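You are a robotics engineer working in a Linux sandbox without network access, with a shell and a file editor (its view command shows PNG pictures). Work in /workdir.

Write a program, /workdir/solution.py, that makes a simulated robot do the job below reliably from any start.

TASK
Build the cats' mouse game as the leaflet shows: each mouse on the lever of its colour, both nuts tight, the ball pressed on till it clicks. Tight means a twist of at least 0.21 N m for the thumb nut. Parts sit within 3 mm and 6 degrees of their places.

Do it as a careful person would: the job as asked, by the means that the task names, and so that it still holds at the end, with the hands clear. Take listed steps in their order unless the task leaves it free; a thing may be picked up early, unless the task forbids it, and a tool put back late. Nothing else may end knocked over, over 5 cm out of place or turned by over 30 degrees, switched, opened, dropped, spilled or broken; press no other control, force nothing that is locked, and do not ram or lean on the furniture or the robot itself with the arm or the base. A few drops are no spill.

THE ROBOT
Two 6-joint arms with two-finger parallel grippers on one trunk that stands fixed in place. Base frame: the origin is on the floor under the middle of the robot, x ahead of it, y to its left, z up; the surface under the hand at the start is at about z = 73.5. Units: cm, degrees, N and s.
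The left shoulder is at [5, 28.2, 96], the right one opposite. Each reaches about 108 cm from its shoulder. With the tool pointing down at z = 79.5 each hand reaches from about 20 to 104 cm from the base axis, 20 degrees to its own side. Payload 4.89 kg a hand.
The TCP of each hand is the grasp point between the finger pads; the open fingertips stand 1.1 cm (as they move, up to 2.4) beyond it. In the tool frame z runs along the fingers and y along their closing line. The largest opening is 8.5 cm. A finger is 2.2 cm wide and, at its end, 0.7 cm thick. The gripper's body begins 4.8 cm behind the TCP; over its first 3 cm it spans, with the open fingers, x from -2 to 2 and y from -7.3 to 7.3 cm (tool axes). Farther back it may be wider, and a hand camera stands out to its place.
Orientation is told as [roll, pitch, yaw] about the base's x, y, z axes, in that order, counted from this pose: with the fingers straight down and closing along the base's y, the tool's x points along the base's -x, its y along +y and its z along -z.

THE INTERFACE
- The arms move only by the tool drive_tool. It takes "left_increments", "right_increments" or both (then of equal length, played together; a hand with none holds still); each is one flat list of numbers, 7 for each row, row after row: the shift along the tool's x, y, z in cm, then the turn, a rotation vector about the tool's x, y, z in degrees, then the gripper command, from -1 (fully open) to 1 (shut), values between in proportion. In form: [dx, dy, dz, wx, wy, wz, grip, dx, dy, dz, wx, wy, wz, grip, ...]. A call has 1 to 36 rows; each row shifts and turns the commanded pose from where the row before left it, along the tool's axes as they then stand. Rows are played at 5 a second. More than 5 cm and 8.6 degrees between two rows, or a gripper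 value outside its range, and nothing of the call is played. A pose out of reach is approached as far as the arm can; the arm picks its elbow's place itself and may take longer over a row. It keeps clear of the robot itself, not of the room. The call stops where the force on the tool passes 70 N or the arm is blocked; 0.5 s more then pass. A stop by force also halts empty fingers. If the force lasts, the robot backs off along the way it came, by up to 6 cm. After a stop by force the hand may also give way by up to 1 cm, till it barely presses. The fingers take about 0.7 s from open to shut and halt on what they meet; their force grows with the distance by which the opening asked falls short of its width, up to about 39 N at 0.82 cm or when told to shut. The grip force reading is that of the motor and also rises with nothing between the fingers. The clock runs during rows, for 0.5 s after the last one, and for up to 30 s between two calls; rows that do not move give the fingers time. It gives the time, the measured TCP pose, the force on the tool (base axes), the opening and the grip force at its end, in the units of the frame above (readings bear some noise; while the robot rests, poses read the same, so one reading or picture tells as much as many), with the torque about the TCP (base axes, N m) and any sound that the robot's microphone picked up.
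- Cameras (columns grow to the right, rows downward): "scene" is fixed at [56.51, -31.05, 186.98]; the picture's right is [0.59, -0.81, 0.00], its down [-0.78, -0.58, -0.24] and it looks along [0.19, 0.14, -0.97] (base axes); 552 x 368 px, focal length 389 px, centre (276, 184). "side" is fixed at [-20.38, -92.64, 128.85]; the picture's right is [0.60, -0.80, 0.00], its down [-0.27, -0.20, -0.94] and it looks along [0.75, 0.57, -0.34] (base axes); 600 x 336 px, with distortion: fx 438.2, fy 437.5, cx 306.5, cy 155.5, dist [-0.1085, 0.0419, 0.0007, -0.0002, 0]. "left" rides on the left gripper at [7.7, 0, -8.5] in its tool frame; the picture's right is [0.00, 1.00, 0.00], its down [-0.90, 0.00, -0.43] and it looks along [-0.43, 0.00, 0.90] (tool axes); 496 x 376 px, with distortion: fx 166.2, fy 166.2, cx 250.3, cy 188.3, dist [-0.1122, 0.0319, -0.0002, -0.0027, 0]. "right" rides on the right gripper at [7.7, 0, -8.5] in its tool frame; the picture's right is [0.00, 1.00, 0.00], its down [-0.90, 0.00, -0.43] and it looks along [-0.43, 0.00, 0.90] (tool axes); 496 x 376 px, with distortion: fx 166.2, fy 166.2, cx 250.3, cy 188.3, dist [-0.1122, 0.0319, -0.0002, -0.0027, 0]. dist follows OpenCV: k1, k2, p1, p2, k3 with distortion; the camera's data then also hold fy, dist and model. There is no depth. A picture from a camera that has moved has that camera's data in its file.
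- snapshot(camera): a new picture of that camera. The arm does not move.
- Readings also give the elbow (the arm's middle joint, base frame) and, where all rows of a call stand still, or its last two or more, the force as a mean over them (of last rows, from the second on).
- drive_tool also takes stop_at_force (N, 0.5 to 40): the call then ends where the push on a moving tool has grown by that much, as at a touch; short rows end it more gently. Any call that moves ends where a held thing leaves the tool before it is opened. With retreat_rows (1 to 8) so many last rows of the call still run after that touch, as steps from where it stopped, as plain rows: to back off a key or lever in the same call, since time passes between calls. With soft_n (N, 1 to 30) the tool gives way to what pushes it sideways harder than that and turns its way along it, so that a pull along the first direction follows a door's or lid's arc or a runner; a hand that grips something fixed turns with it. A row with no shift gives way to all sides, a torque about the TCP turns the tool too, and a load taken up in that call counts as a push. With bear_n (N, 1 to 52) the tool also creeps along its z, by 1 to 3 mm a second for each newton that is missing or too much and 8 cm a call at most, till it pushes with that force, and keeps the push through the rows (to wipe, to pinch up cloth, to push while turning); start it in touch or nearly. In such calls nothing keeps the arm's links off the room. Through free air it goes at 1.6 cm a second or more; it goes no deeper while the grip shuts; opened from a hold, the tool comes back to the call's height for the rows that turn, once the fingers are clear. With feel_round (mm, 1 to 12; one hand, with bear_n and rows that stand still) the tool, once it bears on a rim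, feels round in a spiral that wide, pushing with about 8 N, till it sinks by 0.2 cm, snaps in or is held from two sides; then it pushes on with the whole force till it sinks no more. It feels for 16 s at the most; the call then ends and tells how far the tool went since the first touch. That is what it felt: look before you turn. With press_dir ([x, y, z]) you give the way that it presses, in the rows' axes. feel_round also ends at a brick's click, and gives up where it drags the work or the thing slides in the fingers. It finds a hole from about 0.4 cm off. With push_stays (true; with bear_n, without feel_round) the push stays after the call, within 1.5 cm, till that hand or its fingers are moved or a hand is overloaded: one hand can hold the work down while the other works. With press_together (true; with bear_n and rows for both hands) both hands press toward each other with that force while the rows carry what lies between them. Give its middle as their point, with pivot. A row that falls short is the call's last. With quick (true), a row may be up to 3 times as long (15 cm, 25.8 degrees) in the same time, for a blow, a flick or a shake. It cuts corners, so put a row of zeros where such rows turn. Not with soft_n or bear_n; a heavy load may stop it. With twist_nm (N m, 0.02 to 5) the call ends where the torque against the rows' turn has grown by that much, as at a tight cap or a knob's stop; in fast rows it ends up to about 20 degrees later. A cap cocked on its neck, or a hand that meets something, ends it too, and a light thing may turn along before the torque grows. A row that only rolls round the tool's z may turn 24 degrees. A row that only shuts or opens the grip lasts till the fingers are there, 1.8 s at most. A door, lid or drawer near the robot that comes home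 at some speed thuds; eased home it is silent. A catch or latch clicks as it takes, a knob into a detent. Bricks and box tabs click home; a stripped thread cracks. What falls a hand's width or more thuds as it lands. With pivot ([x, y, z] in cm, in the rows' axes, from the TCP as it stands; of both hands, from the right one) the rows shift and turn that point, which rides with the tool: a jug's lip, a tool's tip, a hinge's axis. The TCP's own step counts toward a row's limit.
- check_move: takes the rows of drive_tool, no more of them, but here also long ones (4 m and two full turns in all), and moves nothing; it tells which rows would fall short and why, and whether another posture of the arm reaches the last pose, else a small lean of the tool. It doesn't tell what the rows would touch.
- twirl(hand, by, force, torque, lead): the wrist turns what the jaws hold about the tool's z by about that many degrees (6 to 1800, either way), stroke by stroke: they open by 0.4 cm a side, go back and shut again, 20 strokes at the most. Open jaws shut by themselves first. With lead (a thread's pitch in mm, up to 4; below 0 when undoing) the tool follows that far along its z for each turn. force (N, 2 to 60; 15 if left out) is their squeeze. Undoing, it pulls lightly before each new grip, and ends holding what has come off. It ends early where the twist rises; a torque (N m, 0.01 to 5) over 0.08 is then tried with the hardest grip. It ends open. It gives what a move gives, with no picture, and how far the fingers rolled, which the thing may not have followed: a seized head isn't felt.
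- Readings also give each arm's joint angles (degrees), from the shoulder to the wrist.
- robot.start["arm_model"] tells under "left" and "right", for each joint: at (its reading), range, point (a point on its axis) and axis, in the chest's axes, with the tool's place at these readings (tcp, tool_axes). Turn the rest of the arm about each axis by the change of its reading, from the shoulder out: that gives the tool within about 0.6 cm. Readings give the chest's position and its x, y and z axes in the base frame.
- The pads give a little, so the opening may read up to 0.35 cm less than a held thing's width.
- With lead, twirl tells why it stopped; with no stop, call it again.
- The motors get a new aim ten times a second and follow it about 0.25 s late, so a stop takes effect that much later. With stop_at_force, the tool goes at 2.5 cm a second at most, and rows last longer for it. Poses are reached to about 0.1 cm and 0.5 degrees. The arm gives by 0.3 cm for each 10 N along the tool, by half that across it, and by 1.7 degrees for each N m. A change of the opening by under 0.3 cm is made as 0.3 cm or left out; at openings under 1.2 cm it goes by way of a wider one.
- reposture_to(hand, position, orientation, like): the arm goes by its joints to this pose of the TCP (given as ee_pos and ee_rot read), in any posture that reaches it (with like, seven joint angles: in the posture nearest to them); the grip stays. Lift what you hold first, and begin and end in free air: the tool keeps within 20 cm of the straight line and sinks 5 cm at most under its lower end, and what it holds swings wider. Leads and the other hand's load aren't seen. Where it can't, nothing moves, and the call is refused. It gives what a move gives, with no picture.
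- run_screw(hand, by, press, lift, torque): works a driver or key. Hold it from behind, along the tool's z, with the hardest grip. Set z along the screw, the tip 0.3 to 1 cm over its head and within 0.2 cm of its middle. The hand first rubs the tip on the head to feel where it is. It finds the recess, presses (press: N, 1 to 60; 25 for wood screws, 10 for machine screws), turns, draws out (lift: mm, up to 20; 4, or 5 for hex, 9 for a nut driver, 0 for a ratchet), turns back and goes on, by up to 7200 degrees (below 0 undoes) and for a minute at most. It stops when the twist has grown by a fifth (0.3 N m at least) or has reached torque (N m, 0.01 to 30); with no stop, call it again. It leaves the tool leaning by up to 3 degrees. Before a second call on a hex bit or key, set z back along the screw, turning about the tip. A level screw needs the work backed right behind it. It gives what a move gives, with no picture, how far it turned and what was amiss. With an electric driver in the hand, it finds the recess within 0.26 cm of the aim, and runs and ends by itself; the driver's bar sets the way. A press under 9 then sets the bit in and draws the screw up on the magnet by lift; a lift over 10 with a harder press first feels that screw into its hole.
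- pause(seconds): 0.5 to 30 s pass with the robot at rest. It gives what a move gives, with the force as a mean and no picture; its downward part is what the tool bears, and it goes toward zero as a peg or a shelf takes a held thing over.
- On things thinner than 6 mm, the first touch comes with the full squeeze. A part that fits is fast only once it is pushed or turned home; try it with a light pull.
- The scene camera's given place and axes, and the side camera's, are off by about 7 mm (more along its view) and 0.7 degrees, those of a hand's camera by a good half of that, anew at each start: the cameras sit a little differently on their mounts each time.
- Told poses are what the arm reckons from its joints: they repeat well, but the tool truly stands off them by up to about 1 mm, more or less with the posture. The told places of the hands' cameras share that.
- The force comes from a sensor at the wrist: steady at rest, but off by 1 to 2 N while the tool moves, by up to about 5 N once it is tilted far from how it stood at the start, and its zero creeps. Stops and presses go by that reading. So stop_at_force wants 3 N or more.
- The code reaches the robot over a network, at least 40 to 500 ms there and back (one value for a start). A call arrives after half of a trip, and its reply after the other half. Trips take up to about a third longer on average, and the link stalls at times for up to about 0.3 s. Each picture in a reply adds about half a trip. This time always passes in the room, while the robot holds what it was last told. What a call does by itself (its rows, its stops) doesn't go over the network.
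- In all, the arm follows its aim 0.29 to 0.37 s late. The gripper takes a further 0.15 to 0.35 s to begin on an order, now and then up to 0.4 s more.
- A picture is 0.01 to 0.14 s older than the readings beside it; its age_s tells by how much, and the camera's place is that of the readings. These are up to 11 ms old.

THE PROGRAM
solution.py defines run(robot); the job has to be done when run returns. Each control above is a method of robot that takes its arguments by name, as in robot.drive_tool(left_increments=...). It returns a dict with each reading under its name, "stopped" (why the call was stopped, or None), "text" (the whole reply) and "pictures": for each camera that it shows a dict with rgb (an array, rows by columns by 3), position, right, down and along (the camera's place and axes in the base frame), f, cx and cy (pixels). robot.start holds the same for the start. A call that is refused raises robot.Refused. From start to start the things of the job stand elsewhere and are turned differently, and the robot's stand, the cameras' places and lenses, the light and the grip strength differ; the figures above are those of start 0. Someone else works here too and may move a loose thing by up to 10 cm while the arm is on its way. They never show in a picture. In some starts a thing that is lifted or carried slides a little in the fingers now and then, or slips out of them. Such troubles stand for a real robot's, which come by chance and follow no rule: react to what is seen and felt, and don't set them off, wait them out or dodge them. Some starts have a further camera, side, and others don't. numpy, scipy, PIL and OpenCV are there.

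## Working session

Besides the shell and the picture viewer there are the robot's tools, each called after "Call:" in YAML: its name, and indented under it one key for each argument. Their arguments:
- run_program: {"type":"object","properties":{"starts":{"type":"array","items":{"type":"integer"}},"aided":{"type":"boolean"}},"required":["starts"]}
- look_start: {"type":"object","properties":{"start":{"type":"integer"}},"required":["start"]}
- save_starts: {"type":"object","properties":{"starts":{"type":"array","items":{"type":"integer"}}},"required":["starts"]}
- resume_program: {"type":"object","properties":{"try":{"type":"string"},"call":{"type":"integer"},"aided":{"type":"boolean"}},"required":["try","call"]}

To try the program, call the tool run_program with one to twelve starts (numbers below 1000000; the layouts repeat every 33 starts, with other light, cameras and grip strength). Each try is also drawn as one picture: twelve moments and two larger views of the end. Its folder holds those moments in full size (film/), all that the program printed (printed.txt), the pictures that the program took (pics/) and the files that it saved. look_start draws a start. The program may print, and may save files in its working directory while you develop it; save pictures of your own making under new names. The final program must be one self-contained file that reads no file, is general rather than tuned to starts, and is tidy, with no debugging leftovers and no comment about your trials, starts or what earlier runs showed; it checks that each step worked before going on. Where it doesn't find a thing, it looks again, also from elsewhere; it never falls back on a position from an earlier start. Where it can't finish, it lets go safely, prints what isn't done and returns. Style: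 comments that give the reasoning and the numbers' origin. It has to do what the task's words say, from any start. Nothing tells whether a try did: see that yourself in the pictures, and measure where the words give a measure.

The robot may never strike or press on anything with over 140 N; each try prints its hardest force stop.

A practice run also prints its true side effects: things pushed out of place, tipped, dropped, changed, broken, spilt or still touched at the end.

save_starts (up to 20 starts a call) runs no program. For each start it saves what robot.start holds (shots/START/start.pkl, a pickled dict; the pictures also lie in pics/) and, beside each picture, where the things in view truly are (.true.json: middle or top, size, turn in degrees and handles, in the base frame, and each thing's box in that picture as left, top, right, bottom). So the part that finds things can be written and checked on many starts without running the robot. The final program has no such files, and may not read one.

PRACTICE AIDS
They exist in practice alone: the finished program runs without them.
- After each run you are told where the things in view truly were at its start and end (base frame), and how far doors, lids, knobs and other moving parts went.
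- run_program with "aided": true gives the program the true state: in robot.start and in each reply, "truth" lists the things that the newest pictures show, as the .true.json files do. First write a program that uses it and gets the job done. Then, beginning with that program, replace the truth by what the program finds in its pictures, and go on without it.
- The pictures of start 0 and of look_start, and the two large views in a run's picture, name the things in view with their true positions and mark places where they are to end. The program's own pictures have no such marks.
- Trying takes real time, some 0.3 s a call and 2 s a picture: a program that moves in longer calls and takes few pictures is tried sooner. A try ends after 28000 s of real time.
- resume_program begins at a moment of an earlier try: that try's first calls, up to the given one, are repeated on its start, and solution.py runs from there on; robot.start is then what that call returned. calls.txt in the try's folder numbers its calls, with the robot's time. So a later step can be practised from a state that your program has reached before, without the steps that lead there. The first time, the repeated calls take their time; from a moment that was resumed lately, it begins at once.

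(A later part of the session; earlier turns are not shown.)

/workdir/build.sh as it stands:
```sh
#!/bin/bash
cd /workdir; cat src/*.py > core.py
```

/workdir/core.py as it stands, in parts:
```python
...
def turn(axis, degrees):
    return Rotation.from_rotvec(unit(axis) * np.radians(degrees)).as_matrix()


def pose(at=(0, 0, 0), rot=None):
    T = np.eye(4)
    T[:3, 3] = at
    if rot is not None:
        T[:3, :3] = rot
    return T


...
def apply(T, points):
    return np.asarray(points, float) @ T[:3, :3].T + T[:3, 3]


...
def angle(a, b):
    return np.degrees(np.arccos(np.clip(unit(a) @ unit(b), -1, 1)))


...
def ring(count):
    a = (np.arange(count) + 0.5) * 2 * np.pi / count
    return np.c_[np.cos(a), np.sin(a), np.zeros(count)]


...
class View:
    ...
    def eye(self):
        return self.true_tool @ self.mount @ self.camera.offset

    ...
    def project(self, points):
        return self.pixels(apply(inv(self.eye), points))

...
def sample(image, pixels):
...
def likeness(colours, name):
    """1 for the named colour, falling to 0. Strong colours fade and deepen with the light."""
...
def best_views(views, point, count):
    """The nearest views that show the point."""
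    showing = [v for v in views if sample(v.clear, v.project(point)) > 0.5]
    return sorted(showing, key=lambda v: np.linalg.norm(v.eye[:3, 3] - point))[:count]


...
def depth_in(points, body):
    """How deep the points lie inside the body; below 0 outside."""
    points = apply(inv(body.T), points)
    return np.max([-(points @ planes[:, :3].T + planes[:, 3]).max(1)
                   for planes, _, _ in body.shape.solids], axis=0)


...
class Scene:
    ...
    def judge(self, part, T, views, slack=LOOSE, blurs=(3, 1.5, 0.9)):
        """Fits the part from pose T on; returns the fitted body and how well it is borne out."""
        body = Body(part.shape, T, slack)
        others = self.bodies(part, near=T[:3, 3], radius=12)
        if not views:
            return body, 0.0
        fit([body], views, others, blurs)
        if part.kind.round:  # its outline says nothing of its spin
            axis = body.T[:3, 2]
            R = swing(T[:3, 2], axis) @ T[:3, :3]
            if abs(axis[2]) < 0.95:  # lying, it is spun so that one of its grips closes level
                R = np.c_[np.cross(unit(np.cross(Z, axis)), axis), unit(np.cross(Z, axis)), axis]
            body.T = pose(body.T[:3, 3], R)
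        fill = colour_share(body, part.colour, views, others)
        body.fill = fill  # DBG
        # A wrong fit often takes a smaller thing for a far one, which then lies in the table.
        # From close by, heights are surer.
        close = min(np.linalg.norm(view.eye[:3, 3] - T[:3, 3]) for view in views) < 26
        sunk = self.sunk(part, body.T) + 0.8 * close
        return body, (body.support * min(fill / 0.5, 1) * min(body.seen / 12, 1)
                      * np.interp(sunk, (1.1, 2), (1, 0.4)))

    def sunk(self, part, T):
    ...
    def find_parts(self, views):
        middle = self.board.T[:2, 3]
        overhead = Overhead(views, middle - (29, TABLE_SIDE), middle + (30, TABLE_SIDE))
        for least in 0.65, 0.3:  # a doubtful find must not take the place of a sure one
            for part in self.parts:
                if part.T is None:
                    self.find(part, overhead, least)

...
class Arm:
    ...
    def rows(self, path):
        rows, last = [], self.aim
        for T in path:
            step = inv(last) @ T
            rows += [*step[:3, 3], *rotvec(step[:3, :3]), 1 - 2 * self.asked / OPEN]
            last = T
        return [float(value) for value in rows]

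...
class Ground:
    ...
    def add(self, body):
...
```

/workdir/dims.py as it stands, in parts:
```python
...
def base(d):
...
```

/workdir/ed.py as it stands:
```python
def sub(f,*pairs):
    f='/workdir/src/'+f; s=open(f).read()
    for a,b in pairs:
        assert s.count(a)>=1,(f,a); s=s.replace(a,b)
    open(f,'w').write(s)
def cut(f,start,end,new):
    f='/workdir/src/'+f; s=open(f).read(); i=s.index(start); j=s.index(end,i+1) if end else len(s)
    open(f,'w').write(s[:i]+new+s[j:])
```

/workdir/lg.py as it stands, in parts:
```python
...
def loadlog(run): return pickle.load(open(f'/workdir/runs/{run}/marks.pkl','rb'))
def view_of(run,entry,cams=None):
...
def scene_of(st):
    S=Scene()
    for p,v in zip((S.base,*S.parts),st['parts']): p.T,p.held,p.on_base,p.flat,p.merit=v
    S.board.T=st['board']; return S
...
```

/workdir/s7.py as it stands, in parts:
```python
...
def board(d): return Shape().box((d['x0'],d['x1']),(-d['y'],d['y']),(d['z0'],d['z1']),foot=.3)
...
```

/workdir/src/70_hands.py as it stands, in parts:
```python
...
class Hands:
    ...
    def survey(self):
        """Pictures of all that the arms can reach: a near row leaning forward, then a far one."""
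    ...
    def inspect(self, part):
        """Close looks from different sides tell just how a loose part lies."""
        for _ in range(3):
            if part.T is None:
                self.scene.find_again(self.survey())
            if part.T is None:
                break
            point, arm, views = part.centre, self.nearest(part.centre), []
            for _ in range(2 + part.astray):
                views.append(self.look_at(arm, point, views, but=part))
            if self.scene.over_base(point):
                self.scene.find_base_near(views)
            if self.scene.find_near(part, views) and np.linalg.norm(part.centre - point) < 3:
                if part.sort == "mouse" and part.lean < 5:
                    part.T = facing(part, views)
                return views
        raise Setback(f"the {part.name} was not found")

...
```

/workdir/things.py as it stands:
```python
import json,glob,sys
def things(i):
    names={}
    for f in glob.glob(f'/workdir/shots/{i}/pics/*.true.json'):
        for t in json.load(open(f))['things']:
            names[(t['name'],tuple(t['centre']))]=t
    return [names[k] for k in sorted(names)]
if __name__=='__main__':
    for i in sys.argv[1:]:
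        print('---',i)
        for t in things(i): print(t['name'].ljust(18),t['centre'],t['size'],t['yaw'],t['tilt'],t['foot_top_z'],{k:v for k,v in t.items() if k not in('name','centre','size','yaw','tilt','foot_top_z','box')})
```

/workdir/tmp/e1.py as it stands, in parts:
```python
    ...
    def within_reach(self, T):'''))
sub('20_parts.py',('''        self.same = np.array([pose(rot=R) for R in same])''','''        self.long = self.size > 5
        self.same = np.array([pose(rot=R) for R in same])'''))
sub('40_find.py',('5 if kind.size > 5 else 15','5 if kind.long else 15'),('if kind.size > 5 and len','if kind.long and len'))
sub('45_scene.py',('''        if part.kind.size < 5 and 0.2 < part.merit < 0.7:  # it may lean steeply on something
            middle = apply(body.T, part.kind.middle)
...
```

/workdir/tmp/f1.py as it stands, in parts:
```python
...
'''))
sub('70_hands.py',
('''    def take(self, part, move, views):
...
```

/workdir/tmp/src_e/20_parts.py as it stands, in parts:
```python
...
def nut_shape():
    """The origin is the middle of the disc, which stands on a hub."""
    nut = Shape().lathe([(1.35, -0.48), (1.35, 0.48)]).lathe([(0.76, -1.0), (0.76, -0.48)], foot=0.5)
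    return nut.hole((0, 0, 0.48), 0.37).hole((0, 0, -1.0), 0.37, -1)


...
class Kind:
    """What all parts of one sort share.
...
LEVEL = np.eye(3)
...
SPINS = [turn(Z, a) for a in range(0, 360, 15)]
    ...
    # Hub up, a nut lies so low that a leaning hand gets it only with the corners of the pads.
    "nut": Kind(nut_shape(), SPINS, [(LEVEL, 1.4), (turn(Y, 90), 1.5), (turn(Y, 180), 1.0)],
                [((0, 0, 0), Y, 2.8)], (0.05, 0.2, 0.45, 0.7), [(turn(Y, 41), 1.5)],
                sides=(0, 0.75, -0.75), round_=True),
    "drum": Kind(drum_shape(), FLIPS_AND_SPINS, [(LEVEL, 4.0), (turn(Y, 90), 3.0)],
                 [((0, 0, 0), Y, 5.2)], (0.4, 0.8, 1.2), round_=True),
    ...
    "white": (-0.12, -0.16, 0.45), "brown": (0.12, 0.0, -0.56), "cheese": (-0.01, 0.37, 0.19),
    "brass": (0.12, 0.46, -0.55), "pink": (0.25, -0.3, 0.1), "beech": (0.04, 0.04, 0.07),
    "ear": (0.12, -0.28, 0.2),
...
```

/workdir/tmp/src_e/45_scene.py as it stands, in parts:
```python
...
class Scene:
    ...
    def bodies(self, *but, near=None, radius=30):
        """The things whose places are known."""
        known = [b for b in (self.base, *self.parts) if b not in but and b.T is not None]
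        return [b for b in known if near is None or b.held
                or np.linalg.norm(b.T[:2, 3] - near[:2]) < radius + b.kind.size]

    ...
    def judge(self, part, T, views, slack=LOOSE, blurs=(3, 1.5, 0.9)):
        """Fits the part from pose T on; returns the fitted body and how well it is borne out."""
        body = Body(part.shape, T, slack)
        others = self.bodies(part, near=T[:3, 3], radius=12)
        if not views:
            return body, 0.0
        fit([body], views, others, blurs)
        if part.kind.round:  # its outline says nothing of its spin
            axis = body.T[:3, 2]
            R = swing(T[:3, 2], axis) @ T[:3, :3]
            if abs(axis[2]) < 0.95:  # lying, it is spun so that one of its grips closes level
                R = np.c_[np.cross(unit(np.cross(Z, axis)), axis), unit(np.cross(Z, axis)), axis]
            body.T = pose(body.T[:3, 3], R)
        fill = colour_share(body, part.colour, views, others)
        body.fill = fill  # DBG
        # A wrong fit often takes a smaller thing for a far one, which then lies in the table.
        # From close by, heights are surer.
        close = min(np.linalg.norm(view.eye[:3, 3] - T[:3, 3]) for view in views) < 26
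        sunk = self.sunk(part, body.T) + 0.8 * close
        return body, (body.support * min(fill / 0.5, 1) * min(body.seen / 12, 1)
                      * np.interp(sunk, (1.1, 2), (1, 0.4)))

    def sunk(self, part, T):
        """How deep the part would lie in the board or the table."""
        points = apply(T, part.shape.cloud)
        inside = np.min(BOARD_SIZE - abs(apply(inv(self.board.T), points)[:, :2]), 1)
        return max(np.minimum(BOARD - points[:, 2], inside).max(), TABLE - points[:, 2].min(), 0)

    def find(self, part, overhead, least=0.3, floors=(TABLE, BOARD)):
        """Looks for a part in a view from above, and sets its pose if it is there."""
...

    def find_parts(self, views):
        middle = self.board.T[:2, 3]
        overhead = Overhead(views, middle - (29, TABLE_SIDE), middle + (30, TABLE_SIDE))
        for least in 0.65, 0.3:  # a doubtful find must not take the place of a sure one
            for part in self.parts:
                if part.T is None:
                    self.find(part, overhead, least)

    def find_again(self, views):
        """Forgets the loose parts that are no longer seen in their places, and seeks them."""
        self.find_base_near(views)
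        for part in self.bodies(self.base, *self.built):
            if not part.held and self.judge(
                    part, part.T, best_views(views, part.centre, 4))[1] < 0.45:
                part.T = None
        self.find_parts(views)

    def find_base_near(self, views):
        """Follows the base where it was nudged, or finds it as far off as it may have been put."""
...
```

View /workdir/tmp/w2.png

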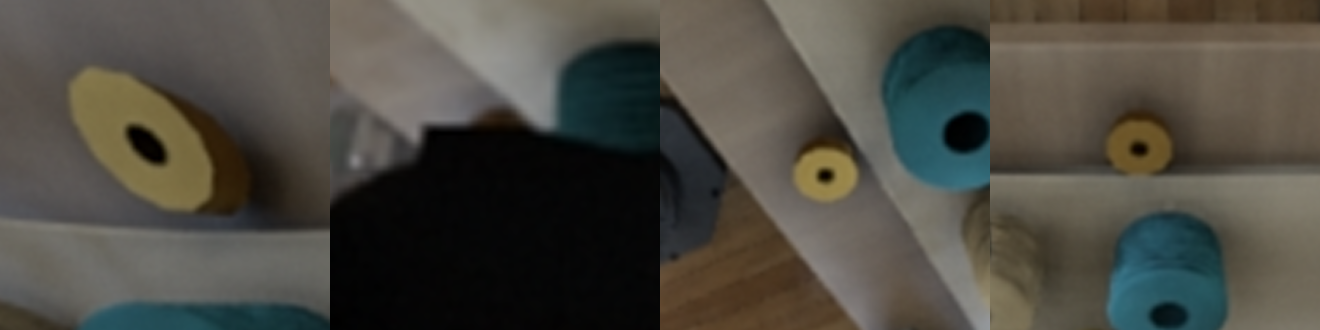

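```bash
cd /workdir && cat > tmp/w14.py <<'EOF'
import sys,glob,os; sys.path.insert(0,'/workdir')
from lg import *
for r in sorted(glob.glob('runs/03[3468]_start*')):
    run=os.path.basename(r); M,L=loadlog(run); seen=set()
    for n,st in M.items():
        if st['name']!='step' and st['name']!='surveyed': continue
        S=scene_of(st); loose=[p for k,p in enumerate(S.parts) if k not in st['built'] and p.T is not None and not p.held]
        for i,p in enumerate(loose):
            for o in loose[:i]:
                if np.linalg.norm(o.centre-p.centre)>o.kind.size+p.kind.size: continue
                a=depth_in(apply(o.T,o.shape.cloud),p).max(); b=depth_in(apply(p.T,p.shape.cloud),o).max()
                key=(p.name,o.name,round(a,1))
                if max(a,b)>0.25 and key not in seen: seen.add(key); print(run,n,p.name,'/',o.name,round(a,2),round(b,2),round(p.merit,2),round(o.merit,2))
        if n==min(M):
            tr={}
            for l in L:
                if l[0]<=n and l[1]=='snapshot':
                    for t in l[3].get('truth') or []: tr[t['name'],tuple(t['centre'])]=t
            for p in S.parts:
                c=[np.linalg.norm(p.centre-t['centre']) for (nm,_),t in tr.items() if p.T is not None and p.sort in nm and (p.sort not in('mouse','lever') or p.colour in nm)]
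                if p.T is None or p.sort in ('mouse','lever','lid','keeper','wall','block') and c and min(c)>1.5: print('   WRONG',run,p.name,c and round(min(c),1),round(p.merit,2))
EOF
python3 tmp/w14.py
```

```text
   WRONG 036_start85 brass nut [] 0.26
   WRONG 036_start85 yellow mouse 23.0 0.81
038_start87 43 yellow mouse / yellow lever 1.1 0.49 0.84 0.77
   WRONG 038_start87 yellow mouse 21.1 0.84
038_start87 234 yellow mouse / brass nut 1.1 0.21 0.67 0.74
```

```bash
cd /workdir && cat > tmp/f5.py <<'EOF'
import sys; sys.path.insert(0,'/workdir')
from ed import *
sub('45_scene.py',
('''        return body, (body.support * min(fill / 0.5, 1) * min(body.seen / 12, 1)
                      * np.interp(sunk, (1.1, 2), (1, 0.4)))
''','''        # Or it takes a piece of another part; of the two, the one that is sought first is surer.
        clash = max((depth_in(apply(p.T, p.shape.cloud), body).max()
                     for p in takewhile(lambda p: p is not part, self.parts)
                     if p in others and p not in self.built and not p.held), default=0)
        return body, (body.support * min(fill / 0.5, 1) * min(body.seen / 12, 1)
                      * np.interp(sunk, (1.1, 2), (1, 0.4)) * np.interp(clash, (0.5, 1), (1, 0.4)))
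'''))
EOF
python3 tmp/f5.py && ./build.sh && cat > tmp/w15.py <<'EOF'
import sys,glob,os,time; sys.path.insert(0,'/workdir')
from lg import *
import core; core.log=lambda *a:None
for run in sys.argv[1:]:
    M,L=loadlog(run); n=min(M); ns=[l[0] for l in L if l[1]=='snapshot' and l[0]<=n]; D={l[0]:l for l in L}
    for k in ns: D[k][3]['state']=M[n]|dict(arms=[(*a[:3],np.median(a[3],0)) for a in M[n]['arms']])
    cams={}; vs=[view_of(run,D[k],cams) for k in ns]; S0=scene_of(M[n]); S=Scene(); S.base.T=S0.base.T; S.board.T=S0.board.T
    t=time.time(); S.find_parts(vs); print(run,round(time.time()-t))
    for p,q in zip(S.parts,S0.parts):
        if p.T is None or q.T is None or np.linalg.norm(p.centre-q.centre)>.5 or p.merit<.65: print('  ',p.name,p.T is not None and p.centre,round(p.merit,2),q.T is not None and q.centre)
EOF
python3 tmp/w15.py 038_start87 036_start85
```

```text
038_start87 37
   yellow mouse [78.09 22.24 76.62] 0.81 [80.85 43.14 74.4 ]
036_start85 40
   brass nut [76.24 36.47 74.67] 0.33 False
```

```bash
cd /workdir && awk '/===== step .*mouse.*yellow/{f=1} /===== step .*mouse.*green/{f=0} f' runs/036_start85/log.txt | cut -c1-150 | head -8; python3 things.py 19 | grep -i "yellow"; python3 - <<'EOF'
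from lg import *
M,L=loadlog('036_start85'); S=scene_of(M[min(M)])
for p in S.parts[-6:]: print(p.name,p.T is not None and p.centre,p.merit)
EOF
./build.sh; cp core.py solution.py; cp -r src tmp/src_f
```

```text
[291] ===== step ('mouse', 'yellow') t=678
[296] holds yellow mouse [65.23 16.68 75.85] [-12.86  24.66   1.26] merit 0.62 lean 39 flat False
[296] plan yellow mouse [65.23 16.68 75.85] merit 0.62 lean 39 flat False None
[302] take yellow mouse right angles [ -7.81 -15.3   43.88] shift [-0.19  0.34 -0.09] 11.9deg merit 0.59
[305]    width 2.81 2.7 off [ 0.09  0.06 -0.09] [-0.21 -0.01 -0.07] F [ 0.5 -0.3 -0.1] None
[305]    draw in [ 5.55 -4.26  2.46] 3.38 5.16
[308]    set down [ 0.13 -0.03  0.19] True
[344] base [77.94 -7.97 74.44] [-0.07  0.27 -0.15] [0.72]
yellow lever       [91.0, 16.3, 75.7] [4.2, 16.6, 2.7] -90.0 0 [74.4, 77.1] {}
yellow mouse       [76.3, 36.4, 76.6] [2.7, 2.7, 4.5] 130.0 0 [74.4, 78.9] {}
brass nut [ 64.46 -39.36  74.25] 0.901573530267179
brass nut False 0.2611849049852547
red mouse [ 69.   -32.54  76.65] 0.843470978995939
yellow mouse [65.05 16.45 74.93] 0.8127043774441554
green mouse [ 75.5  -49.05  76.65] 0.8396594292252232
blue mouse [84.16 36.45 76.65] 0.8620930284428784
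```

```bash
cd /workdir && cat > tmp/f6.py <<'EOF'
import sys; sys.path.insert(0,'/workdir')
from ed import *
sub('20_parts.py',
('''    "nut": Kind(nut_shape(), SPINS, [(LEVEL, 1.4), (turn(Y, 90), 1.5), (turn(Y, 180), 1.0)],
                [((0, 0, 0), Y, 2.8)], (0.05, 0.2, 0.45, 0.7), [(turn(Y, 41), 1.5)],
                sides=(0, 0.75, -0.75), round_=True),
''','''    # It may also lean on its rim and its hub.
    "nut": Kind(nut_shape(), SPINS,
                [(LEVEL, 1.4), (turn(Y, 90), 1.5), (turn(Y, 180), 1.0), (turn(Y, 41), 1.5)],
                [((0, 0, 0), Y, 2.8)], (0.05, 0.2, 0.45, 0.7), sides=(0, 0.75, -0.75), round_=True),
'''))
EOF
python3 tmp/f6.py && ./build.sh && cat >> tmp/w15.py <<'EOF'
    for p in S.parts:
        if p.name in ('brass nut','yellow mouse'): print('     ',p.name,[(apply(b.T,p.kind.middle).round(0).tolist(),round(m,2),round(b.support,2),round(float(b.fill),2),round(angle(b.T[:3,2],Z))) for _,b,m in sorted(p.log,key=lambda e:-e[2])[:5]])
EOF
python3 tmp/w15.py 036_start85 038_start87 & python3 tmp/w15.py 038_start93 038_start75 > tmp/o.txt; wait; cat tmp/o.txt
```

```text
036_start85 41
   brass nut [76.24 36.48 74.64] 0.33 False
      brass nut [([64.0, -39.0, 74.0], np.float64(0.9), np.float64(0.9), 0.61, 2), ([64.0, -39.0, 75.0], np.float64(0.78), np.float64(0.78), 0.58, 21), ([65.0, -39.0, 75.0], np.float64(0.54), np.float64(0.54), 0.58, 154), ([65.0, -39.0, 76.0], np.float64(0.42), np.float64(0.42), 0.6, 83), ([65.0, 16.0, 75.0], np.float64(0.41), np.float64(0.6), 0.34, 162)]
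      brass nut [([76.0, 36.0, 75.0], np.float64(0.33), np.float64(0.76), 0.22, 13), ([91.0, 15.0, 75.0], np.float64(0.31), np.float64(0.58), 0.27, 68), ([76.0, 37.0, 75.0], np.float64(0.3), np.float64(0.68), 0.22, 28), ([76.0, 36.0, 75.0], np.float64(0.29), np.float64(0.7), 0.21, 26), ([76.0, 36.0, 75.0], np.float64(0.29), np.float64(0.67), 0.22, 33)]
      yellow mouse [([65.0, 16.0, 75.0], np.float64(0.81), np.float64(0.81), 0.7, 2), ([76.0, 36.0, 76.0], np.float64(0.79), np.float64(0.79), 0.57, 2), ([65.0, 16.0, 75.0], np.float64(0.53), np.float64(0.56), 0.47, 88), ([65.0, 18.0, 75.0], np.float64(0.49), np.float64(0.54), 0.46, 88)]
038_start87 39
   yellow mouse [78.08 22.24 76.62] 0.82 [80.85 43.14 74.4 ]
      brass nut [([71.0, -50.0, 75.0], np.float64(0.93), np.float64(0.93), 0.71, 2), ([65.0, 25.0, 74.0], np.float64(0.91), np.float64(0.91), 0.56, 1), ([65.0, 25.0, 74.0], np.float64(0.83), np.float64(0.83), 0.55, 9), ([70.0, -50.0, 75.0], np.float64(0.67), np.float64(0.67), 0.72, 27), ([71.0, -50.0, 76.0], np.float64(0.67), np.float64(0.67), 0.67, 174)]
      brass nut [([65.0, 25.0, 74.0], np.float64(0.91), np.float64(0.91), 0.56, 1), ([65.0, 25.0, 74.0], np.float64(0.83), np.float64(0.83), 0.55, 9), ([65.0, 25.0, 75.0], np.float64(0.61), np.float64(0.61), 0.54, 170), ([65.0, 25.0, 76.0], np.float64(0.5), np.float64(0.5), 0.57, 76)]
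      yellow mouse [([78.0, 22.0, 76.0], np.float64(0.82), np.float64(0.82), 0.54, 1), ([78.0, 23.0, 75.0], np.float64(0.36), np.float64(0.53), 0.38, 84), ([79.0, 23.0, 75.0], np.float64(0.3), np.float64(0.45), 0.34, 103)]
038_start93 42
   brass nut [87.09 37.83 74.54] 0.46 [87.09 37.78 74.52]
      brass nut [([79.0, -39.0, 75.0], np.float64(0.92), np.float64(0.92), 0.7, 4), ([79.0, -39.0, 75.0], np.float64(0.83), np.float64(0.83), 0.69, 25), ([79.0, -39.0, 75.0], np.float64(0.64), np.float64(0.64), 0.66, 169), ([79.0, -39.0, 75.0], np.float64(0.53), np.float64(0.53), 0.66, 76)]
      brass nut [([87.0, 38.0, 75.0], np.float64(0.46), np.float64(0.71), 0.33, 47), ([87.0, 38.0, 74.0], np.float64(0.42), np.float64(0.62), 0.33, 43), ([87.0, 38.0, 74.0], np.float64(0.4), np.float64(0.61), 0.33, 8), ([87.0, 38.0, 74.0], np.float64(0.4), np.float64(0.63), 0.32, 25), ([87.0, 38.0, 74.0], np.float64(0.39), np.float64(0.6), 0.32, 13)]
      yellow mouse [([64.0, 31.0, 76.0], np.float64(0.69), np.float64(0.8), 0.43, 1), ([64.0, 31.0, 75.0], np.float64(0.56), np.float64(0.65), 0.42, 21), ([64.0, 31.0, 76.0], np.float64(0.5), np.float64(0.64), 0.4, 29), ([64.0, 30.0, 76.0], np.float64(0.5), np.float64(0.63), 0.4, 25), ([64.0, 30.0, 75.0], np.float64(0.5), np.float64(0.69), 0.37, 33)]
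038_start75 39
      brass nut [([71.0, -45.0, 75.0], np.float64(0.89), np.float64(0.89), 0.7, 5), ([71.0, -45.0, 75.0], np.float64(0.75), np.float64(0.75), 0.7, 26), ([66.0, 30.0, 74.0], np.float64(0.68), np.float64(0.75), 0.46, 10), ([71.0, -45.0, 76.0], np.float64(0.62), np.float64(0.62), 0.65, 170), ([70.0, -45.0, 76.0], np.float64(0.54), np.float64(0.54), 0.75, 110)]
      brass nut [([66.0, 30.0, 75.0], np.float64(0.83), np.float64(0.89), 0.47, 45), ([66.0, 30.0, 75.0], np.float64(0.82), np.float64(0.88), 0.47, 45), ([66.0, 30.0, 75.0], np.float64(0.75), np.float64(0.81), 0.46, 45), ([66.0, 30.0, 74.0], np.float64(0.69), np.float64(0.75), 0.46, 10), ([66.0, 30.0, 74.0], np.float64(0.61), np.float64(0.69), 0.44, 24)]
      yellow mouse [([69.0, 47.0, 76.0], np.float64(0.8), np.float64(0.8), 0.6, 4)]
```

```bash
cd /workdir && cat > tmp/w16.py <<'EOF'
import sys,glob,os; sys.path.insert(0,'/workdir')
from lg import *
run=sys.argv[1]; M,L=loadlog(run); n=min(M); rows=[]
ns=[l[0] for l in L if l[1]=='snapshot' and l[0]<=n]; D={l[0]:l for l in L}
for k in ns: D[k][3]['state']=M[n]|dict(arms=[(*a[:3],np.median(a[3],0)) for a in M[n]['arms']])
cams={}; vs=[view_of(run,D[k],cams) for k in ns]
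for c in eval(sys.argv[2]):
    c=np.array(c); out=[]
    for v in best_views(vs,c,4):
        px=v.project(c); s=166/np.linalg.norm(c-v.eye[:3,3])*5
        M_=np.array([[2*s/280,0,px[0]-s],[0,2*s/280,px[1]-s]])
        out.append(cv2.warpAffine(v.rgb,M_,(280,280),flags=cv2.INTER_CUBIC|cv2.WARP_INVERSE_MAP)); print(sample(v.colours,px),end=' ')
    rows.append(np.hstack(out)); print()
cv2.imwrite('tmp/w2.png',np.vstack(rows)[:,:,::-1])
EOF
python3 tmp/w16.py 036_start85 "[(65,16.4,75),(76.3,36.4,76.6),(64.5,-39.4,74.3)]"; sed -n '/\[344\]/,/===== step .*green/p' runs/036_start85/log.txt | cut -c1-120 | head -4; grep "holds brass" runs/036_start85/log.txt | cut -c1-120
```

```text
[ 0.47  0.44 -2.07] [ 0.28  1.13 -1.5 ] [ 0.28  1.18 -1.57] [ 0.63  0.39 -2.02] 
[ 0.05  0.58 -0.16] [0.06 0.27 0.29] [0.02 0.5  0.31] [0.03 0.58 0.33] 
[ 0.36  0.38 -2.04] [ 0.2   1.05 -1.19] [ 0.18  0.68 -0.84] [ 0.18  0.54 -0.68] 
[344] base [77.94 -7.97 74.44] [-0.07  0.27 -0.15] [0.72]
[349] holds yellow mouse [76.11 36.48 76.64] [-1.96 44.44  2.25] merit 0.69 lean 0 flat True
[349] plan yellow mouse [76.11 36.48 76.64] merit 0.69 lean 0 flat True 0.6
[352] take yellow mouse left angles [  0.01  -0.   -79.  ] shift [-0.    0.02 -0.02] 1.0deg merit 0.83
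[491] holds brass nut [88.89 25.09 75.13] [10.9  33.08  1.05] merit 0.91 lean 0 flat True
[527] holds brass nut [ 64.5  -39.41  74.26] [-13.47 -31.55  -0.13] merit 0.88 lean 0 flat True
```

View /workdir/tmp/w2.png

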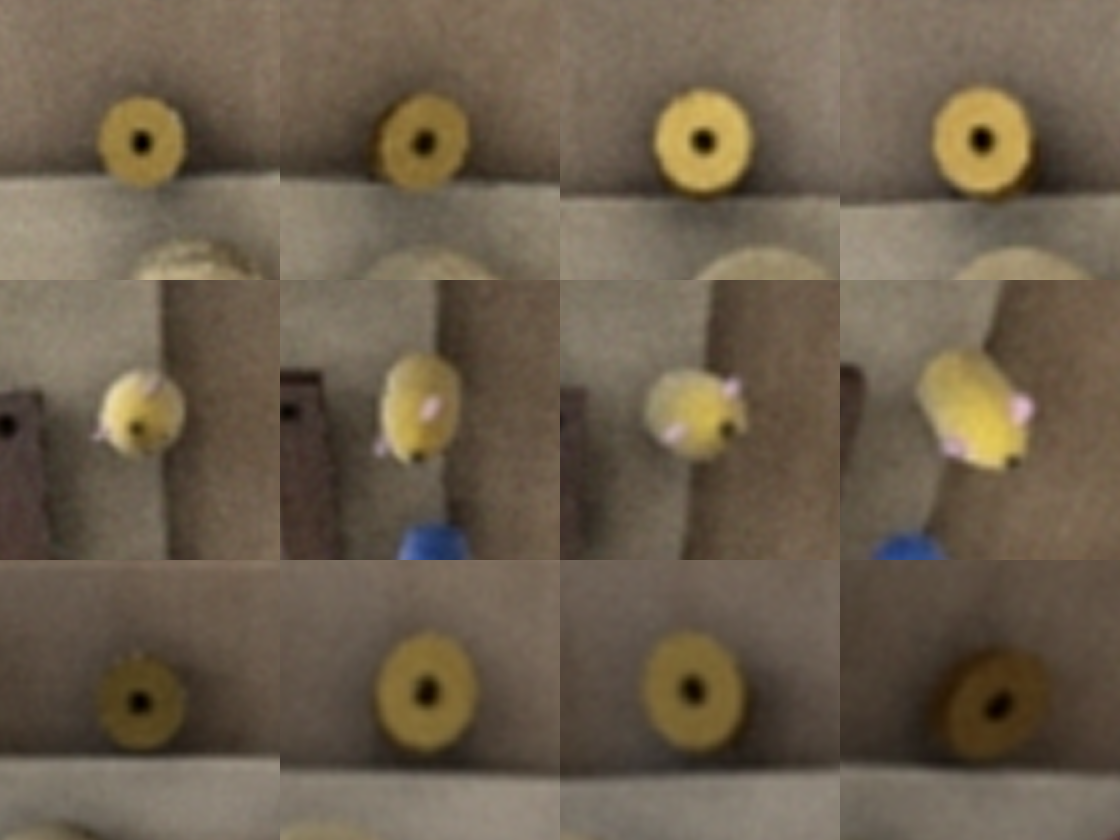

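```bash
cd /workdir && cat > tmp/w17.py <<'EOF'
import sys,glob,os; sys.path.insert(0,'/workdir')
from lg import *
import core; core.log=lambda *a:None
N=[];Yl=[]
for r in sorted(glob.glob('runs/03[3468]_start*')):
    run=os.path.basename(r); M,L=loadlog(run); n=min(M)
    ns=[l[0] for l in L if l[1]=='snapshot' and l[0]<=n]; D={l[0]:l for l in L}
    for k in ns: D[k][3]['state']=M[n]|dict(arms=[(*a[:3],np.median(a[3],0)) for a in M[n]['arms']])
    cams={}; vs=[view_of(run,D[k],cams) for k in ns]; S=scene_of(M[n])
    if run=='036_start85':
        S.parts[-5].T=pose((65.0,16.4,74.5)); S.parts[-3].T=pose((76.2,36.45,74.4))
    if run=='038_start87': S.parts[-3].T=pose((78.1,22.25,74.4))
    for p in S.parts:
        if p.name in('brass nut','yellow mouse') and p.T is not None:
            for v in best_views(vs,p.centre,4):
                pts=apply(p.T,(0.9*ring(12)+0.45*Z) if p.sort=='nut' else np.r_[0.7*ring(8)+2.8*Z,0.7*ring(8)+1.8*Z])
                (N if p.sort=='nut' else Yl).append(np.median(sample(v.colours,v.project(pts)),0))
N,Yl=np.array(N),np.array(Yl); np.savez('tmp/w17.npz',N=N,Y=Yl)
for lab,A in ('nut',N),('yellow',Yl):
    print(lab,len(A))
    for lo in np.arange(-1.4,0.7,.3):
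        q=(A[:,2]>lo)&(A[:,2]<=lo+.3)
        if q.any(): print(round(lo,1),q.sum(),A[q].mean(0),A[q].std(0),likeness(A[q],'brass').mean().round(2),likeness(A[q],'yellow').mean().round(2))
EOF
python3 tmp/w17.py; grep -n "COLOURS" src/*.py
```

```text
nut 208
-1.4 9 [ 0.18  0.54 -1.22] [0.04 0.04 0.06] 0.32 0.0
-1.1 30 [ 0.17  0.56 -0.94] [0.04 0.04 0.07] 0.59 0.02
-0.8 49 [ 0.14  0.51 -0.64] [0.03 0.04 0.08] 0.89 0.14
-0.5 82 [ 0.12  0.48 -0.36] [0.03 0.04 0.09] 0.88 0.38
-0.2 31 [ 0.1   0.44 -0.1 ] [0.02 0.05 0.08] 0.63 0.7
0.1 5 [0.06 0.37 0.26] [0.03 0.1  0.09] 0.21 0.75
0.4 1 [0.01 0.25 0.6 ] [0. 0. 0.] 0.03 0.39
yellow 104
-0.5 10 [ 0.09  0.51 -0.25] [0.01 0.07 0.06] 0.73 0.52
-0.2 30 [ 0.06  0.44 -0.02] [0.02 0.08 0.08] 0.47 0.8
0.1 52 [0.03 0.41 0.26] [0.02 0.08 0.08] 0.2 0.83
0.4 12 [0.01 0.37 0.44] [0.01 0.06 0.03] 0.09 0.7
src/20_parts.py:195:COLOURS = {
src/40_find.py:10:    wanted = np.array(COLOURS[name], np.float32)
src/40_find.py:135:        off = view.colours[..., :2] - COLOURS["ear"][:2]
```

```bash
cd /workdir && cat > tmp/f7.py <<'EOF'
import sys; sys.path.insert(0,'/workdir')
from ed import *
sub('20_parts.py',('"brass": (0.12, 0.46, -0.55)','"brass": (0.12, 0.46, -0.42)'))
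sub('45_scene.py',
('''        sunk = self.sunk(part, body.T) + 0.8 * close
''','''        sunk = np.interp(self.sunk(part, body.T), (0.3, 1.2) if close else (0.5, 2), (1, 0.4))
'''),
('''min(body.seen / 12, 1)
                      * np.interp(sunk, (1.1, 2), (1, 0.4)) * np.interp(clash, (0.5, 1), (1, 0.4)))''',
'''min(body.seen / 12, 1) * sunk
                      * np.interp(clash, (0.5, 1), (1, 0.4)))'''),
('''    def find_parts(self, views):
''','''    def find_parts(self, views, first=()):
'''),
('''            for part in self.parts:
                if part.T is None:
                    self.find(part, overhead, least)
''','''            for part in (*first, *self.parts):
                if part.T is None:
                    self.find(part, overhead, least)
'''),
('''    def find_again(self, views):
        """Forgets the loose parts that are no longer seen in their places, and seeks them."""
        self.find_base_near(views)
        for part in self.bodies(self.base, *self.built):
            if not part.held and self.judge(
                    part, part.T, best_views(views, part.centre, 4))[1] < 0.45:
                part.T = None
        self.find_parts(views)
''','''    def find_again(self, views, first=()):
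        """Forgets the loose parts that are no longer seen in their places, and seeks them. The
        parts `first` get the first choice, against all whose places are open to any doubt."""
        self.find_base_near(views)
        for part in self.bodies(self.base, *self.built):
            if not part.held and self.judge(
                    part, part.T, best_views(views, part.centre, 4))[1] < (0.8 if first else 0.45):
                part.T = None
        self.find_parts(views, first)
'''))
sub('70_hands.py',
('''            if part.T is None:
                self.scene.find_again(self.survey())
''','''            if part.T is None:  # it may also have been taken for another: a yellow mouse for a nut
                self.scene.find_again(self.survey(), [part] * (self.attempt % 2))
'''))
EOF
python3 tmp/f7.py && ./build.sh && sed -i '/for p in S.parts:$/,$d' tmp/w15.py && tail -3 tmp/w15.py && ls runs | grep "03[3468]_" > tmp/rl.txt; (python3 tmp/w15.py $(awk 'NR%2' tmp/rl.txt) > tmp/o1.txt 2>&1 &  python3 tmp/w15.py $(awk 'NR%2==0' tmp/rl.txt) > tmp/o2.txt 2>&1; wait); cat tmp/o1.txt tmp/o2.txt
```

```text
    t=time.time(); S.find_parts(vs); print(run,round(time.time()-t))
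    for p,q in zip(S.parts,S0.parts):
        if p.T is None or q.T is None or np.linalg.norm(p.centre-q.centre)>.5 or p.merit<.65: print('  ',p.name,p.T is not None and p.centre,round(p.merit,2),q.T is not None and q.centre)
033_start35 44
   red lever [95.94 28.73 75.22] 0.55 [95.72 28.82 75.72]
   teal drum [72.32 29.63 76.41] 0.91 [ 70.45 -23.66  76.09]
   teal drum [ 70.44 -23.66  76.09] 0.89 [72.33 29.64 76.36]
   beige drum [75.37 50.62 75.5 ] 0.89 [ 69.35 -36.93  75.91]
   beige drum [ 69.38 -36.94  75.94] 0.85 [75.4  50.69 75.46]
033_start37 38
   teal drum [64.74 47.16 76.14] 0.95 [ 67.83 -24.66  76.33]
   teal drum [ 67.82 -24.63  76.38] 0.93 [64.77 47.13 76.07]
033_start43 39
034_start37 38
034_start51 40
   brass nut [ 65.44 -54.14  74.42] 0.86 [77.69 37.95 74.24]
   brass nut [77.69 37.95 74.24] 0.78 [ 65.44 -54.14  74.42]
034_start58 39
   brass nut [ 65.51 -44.85  74.57] 0.91 [64.34 26.41 74.25]
   brass nut [64.34 26.41 74.25] 0.91 [ 65.36 -44.86  74.2 ]
036_start78 44
   red lever [95.76 33.54 76.32] 0.59 [96.03 33.55 75.13]
   white block [79.32 19.72 77.14] 0.95 [69.06 19.34 76.24]
   white block [69.06 19.34 76.24] 0.94 [79.32 19.72 77.14]
   brass nut [ 69.82 -28.79  74.24] 0.82 [84.27 40.18 75.14]
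   brass nut [84.27 40.18 75.14] 0.78 [ 69.82 -28.79  74.24]
036_start81 40
   brass nut [74.54 38.04 74.55] 0.41 [74.53 38.03 74.55]
036_start83 40
038_start67 41
   yellow mouse [62.93 27.22 74.8 ] 0.6 [62.93 27.22 74.8 ]
038_start86 40
038_start89 37
038_start92 32
033_start36 41
   yellow mouse [70.32 23.39 76.65] 0.64 [70.33 23.39 76.65]
033_start39 39
   teal drum [ 66.48 -38.05  76.4 ] 0.94 [64.77 21.04 76.15]
   teal drum [64.7  20.99 76.11] 0.85 [ 66.47 -38.05  76.37]
033_start44 40
   beige drum [ 68.12 -47.76  76.4 ] 0.86 [70.86 13.02 76.39]
   beige drum [70.85 13.   76.41] 0.8 [ 68.14 -47.75  76.38]
034_start5 38
   teal drum [66.64 33.62 75.52] 0.96 [ 69.29 -44.61  76.41]
   teal drum [ 69.29 -44.61  76.41] 0.96 [66.64 33.62 75.52]
034_start55 39
034_start8 38
036_start79 39
   teal drum [ 63.61 -24.76  75.5 ] 0.9 [71.04 26.97 76.4 ]
   teal drum [71.04 26.97 76.4 ] 0.92 [ 63.61 -24.76  75.49]
036_start82 39
   brass nut [88.48 47.73 74.68] 0.64 [88.42 48.16 74.2 ]
036_start85 38
   brass nut [65.11 16.47 74.43] 0.77 False
   yellow mouse [76.14 36.41 76.65] 0.78 [65.05 16.45 74.93]
038_start75 40
038_start87 39
   yellow mouse [78.09 22.24 76.62] 0.82 [80.85 43.14 74.4 ]
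038_start90 42
038_start93 34
   brass nut [87.08 37.83 74.54] 0.45 [87.09 37.78 74.52]
```

```bash
cd /workdir && ./build.sh && cp core.py solution.py && python3 -m py_compile solution.py && rm -rf tmp/src_f && cp -r src tmp/src_f
```

```text
(no output)
```

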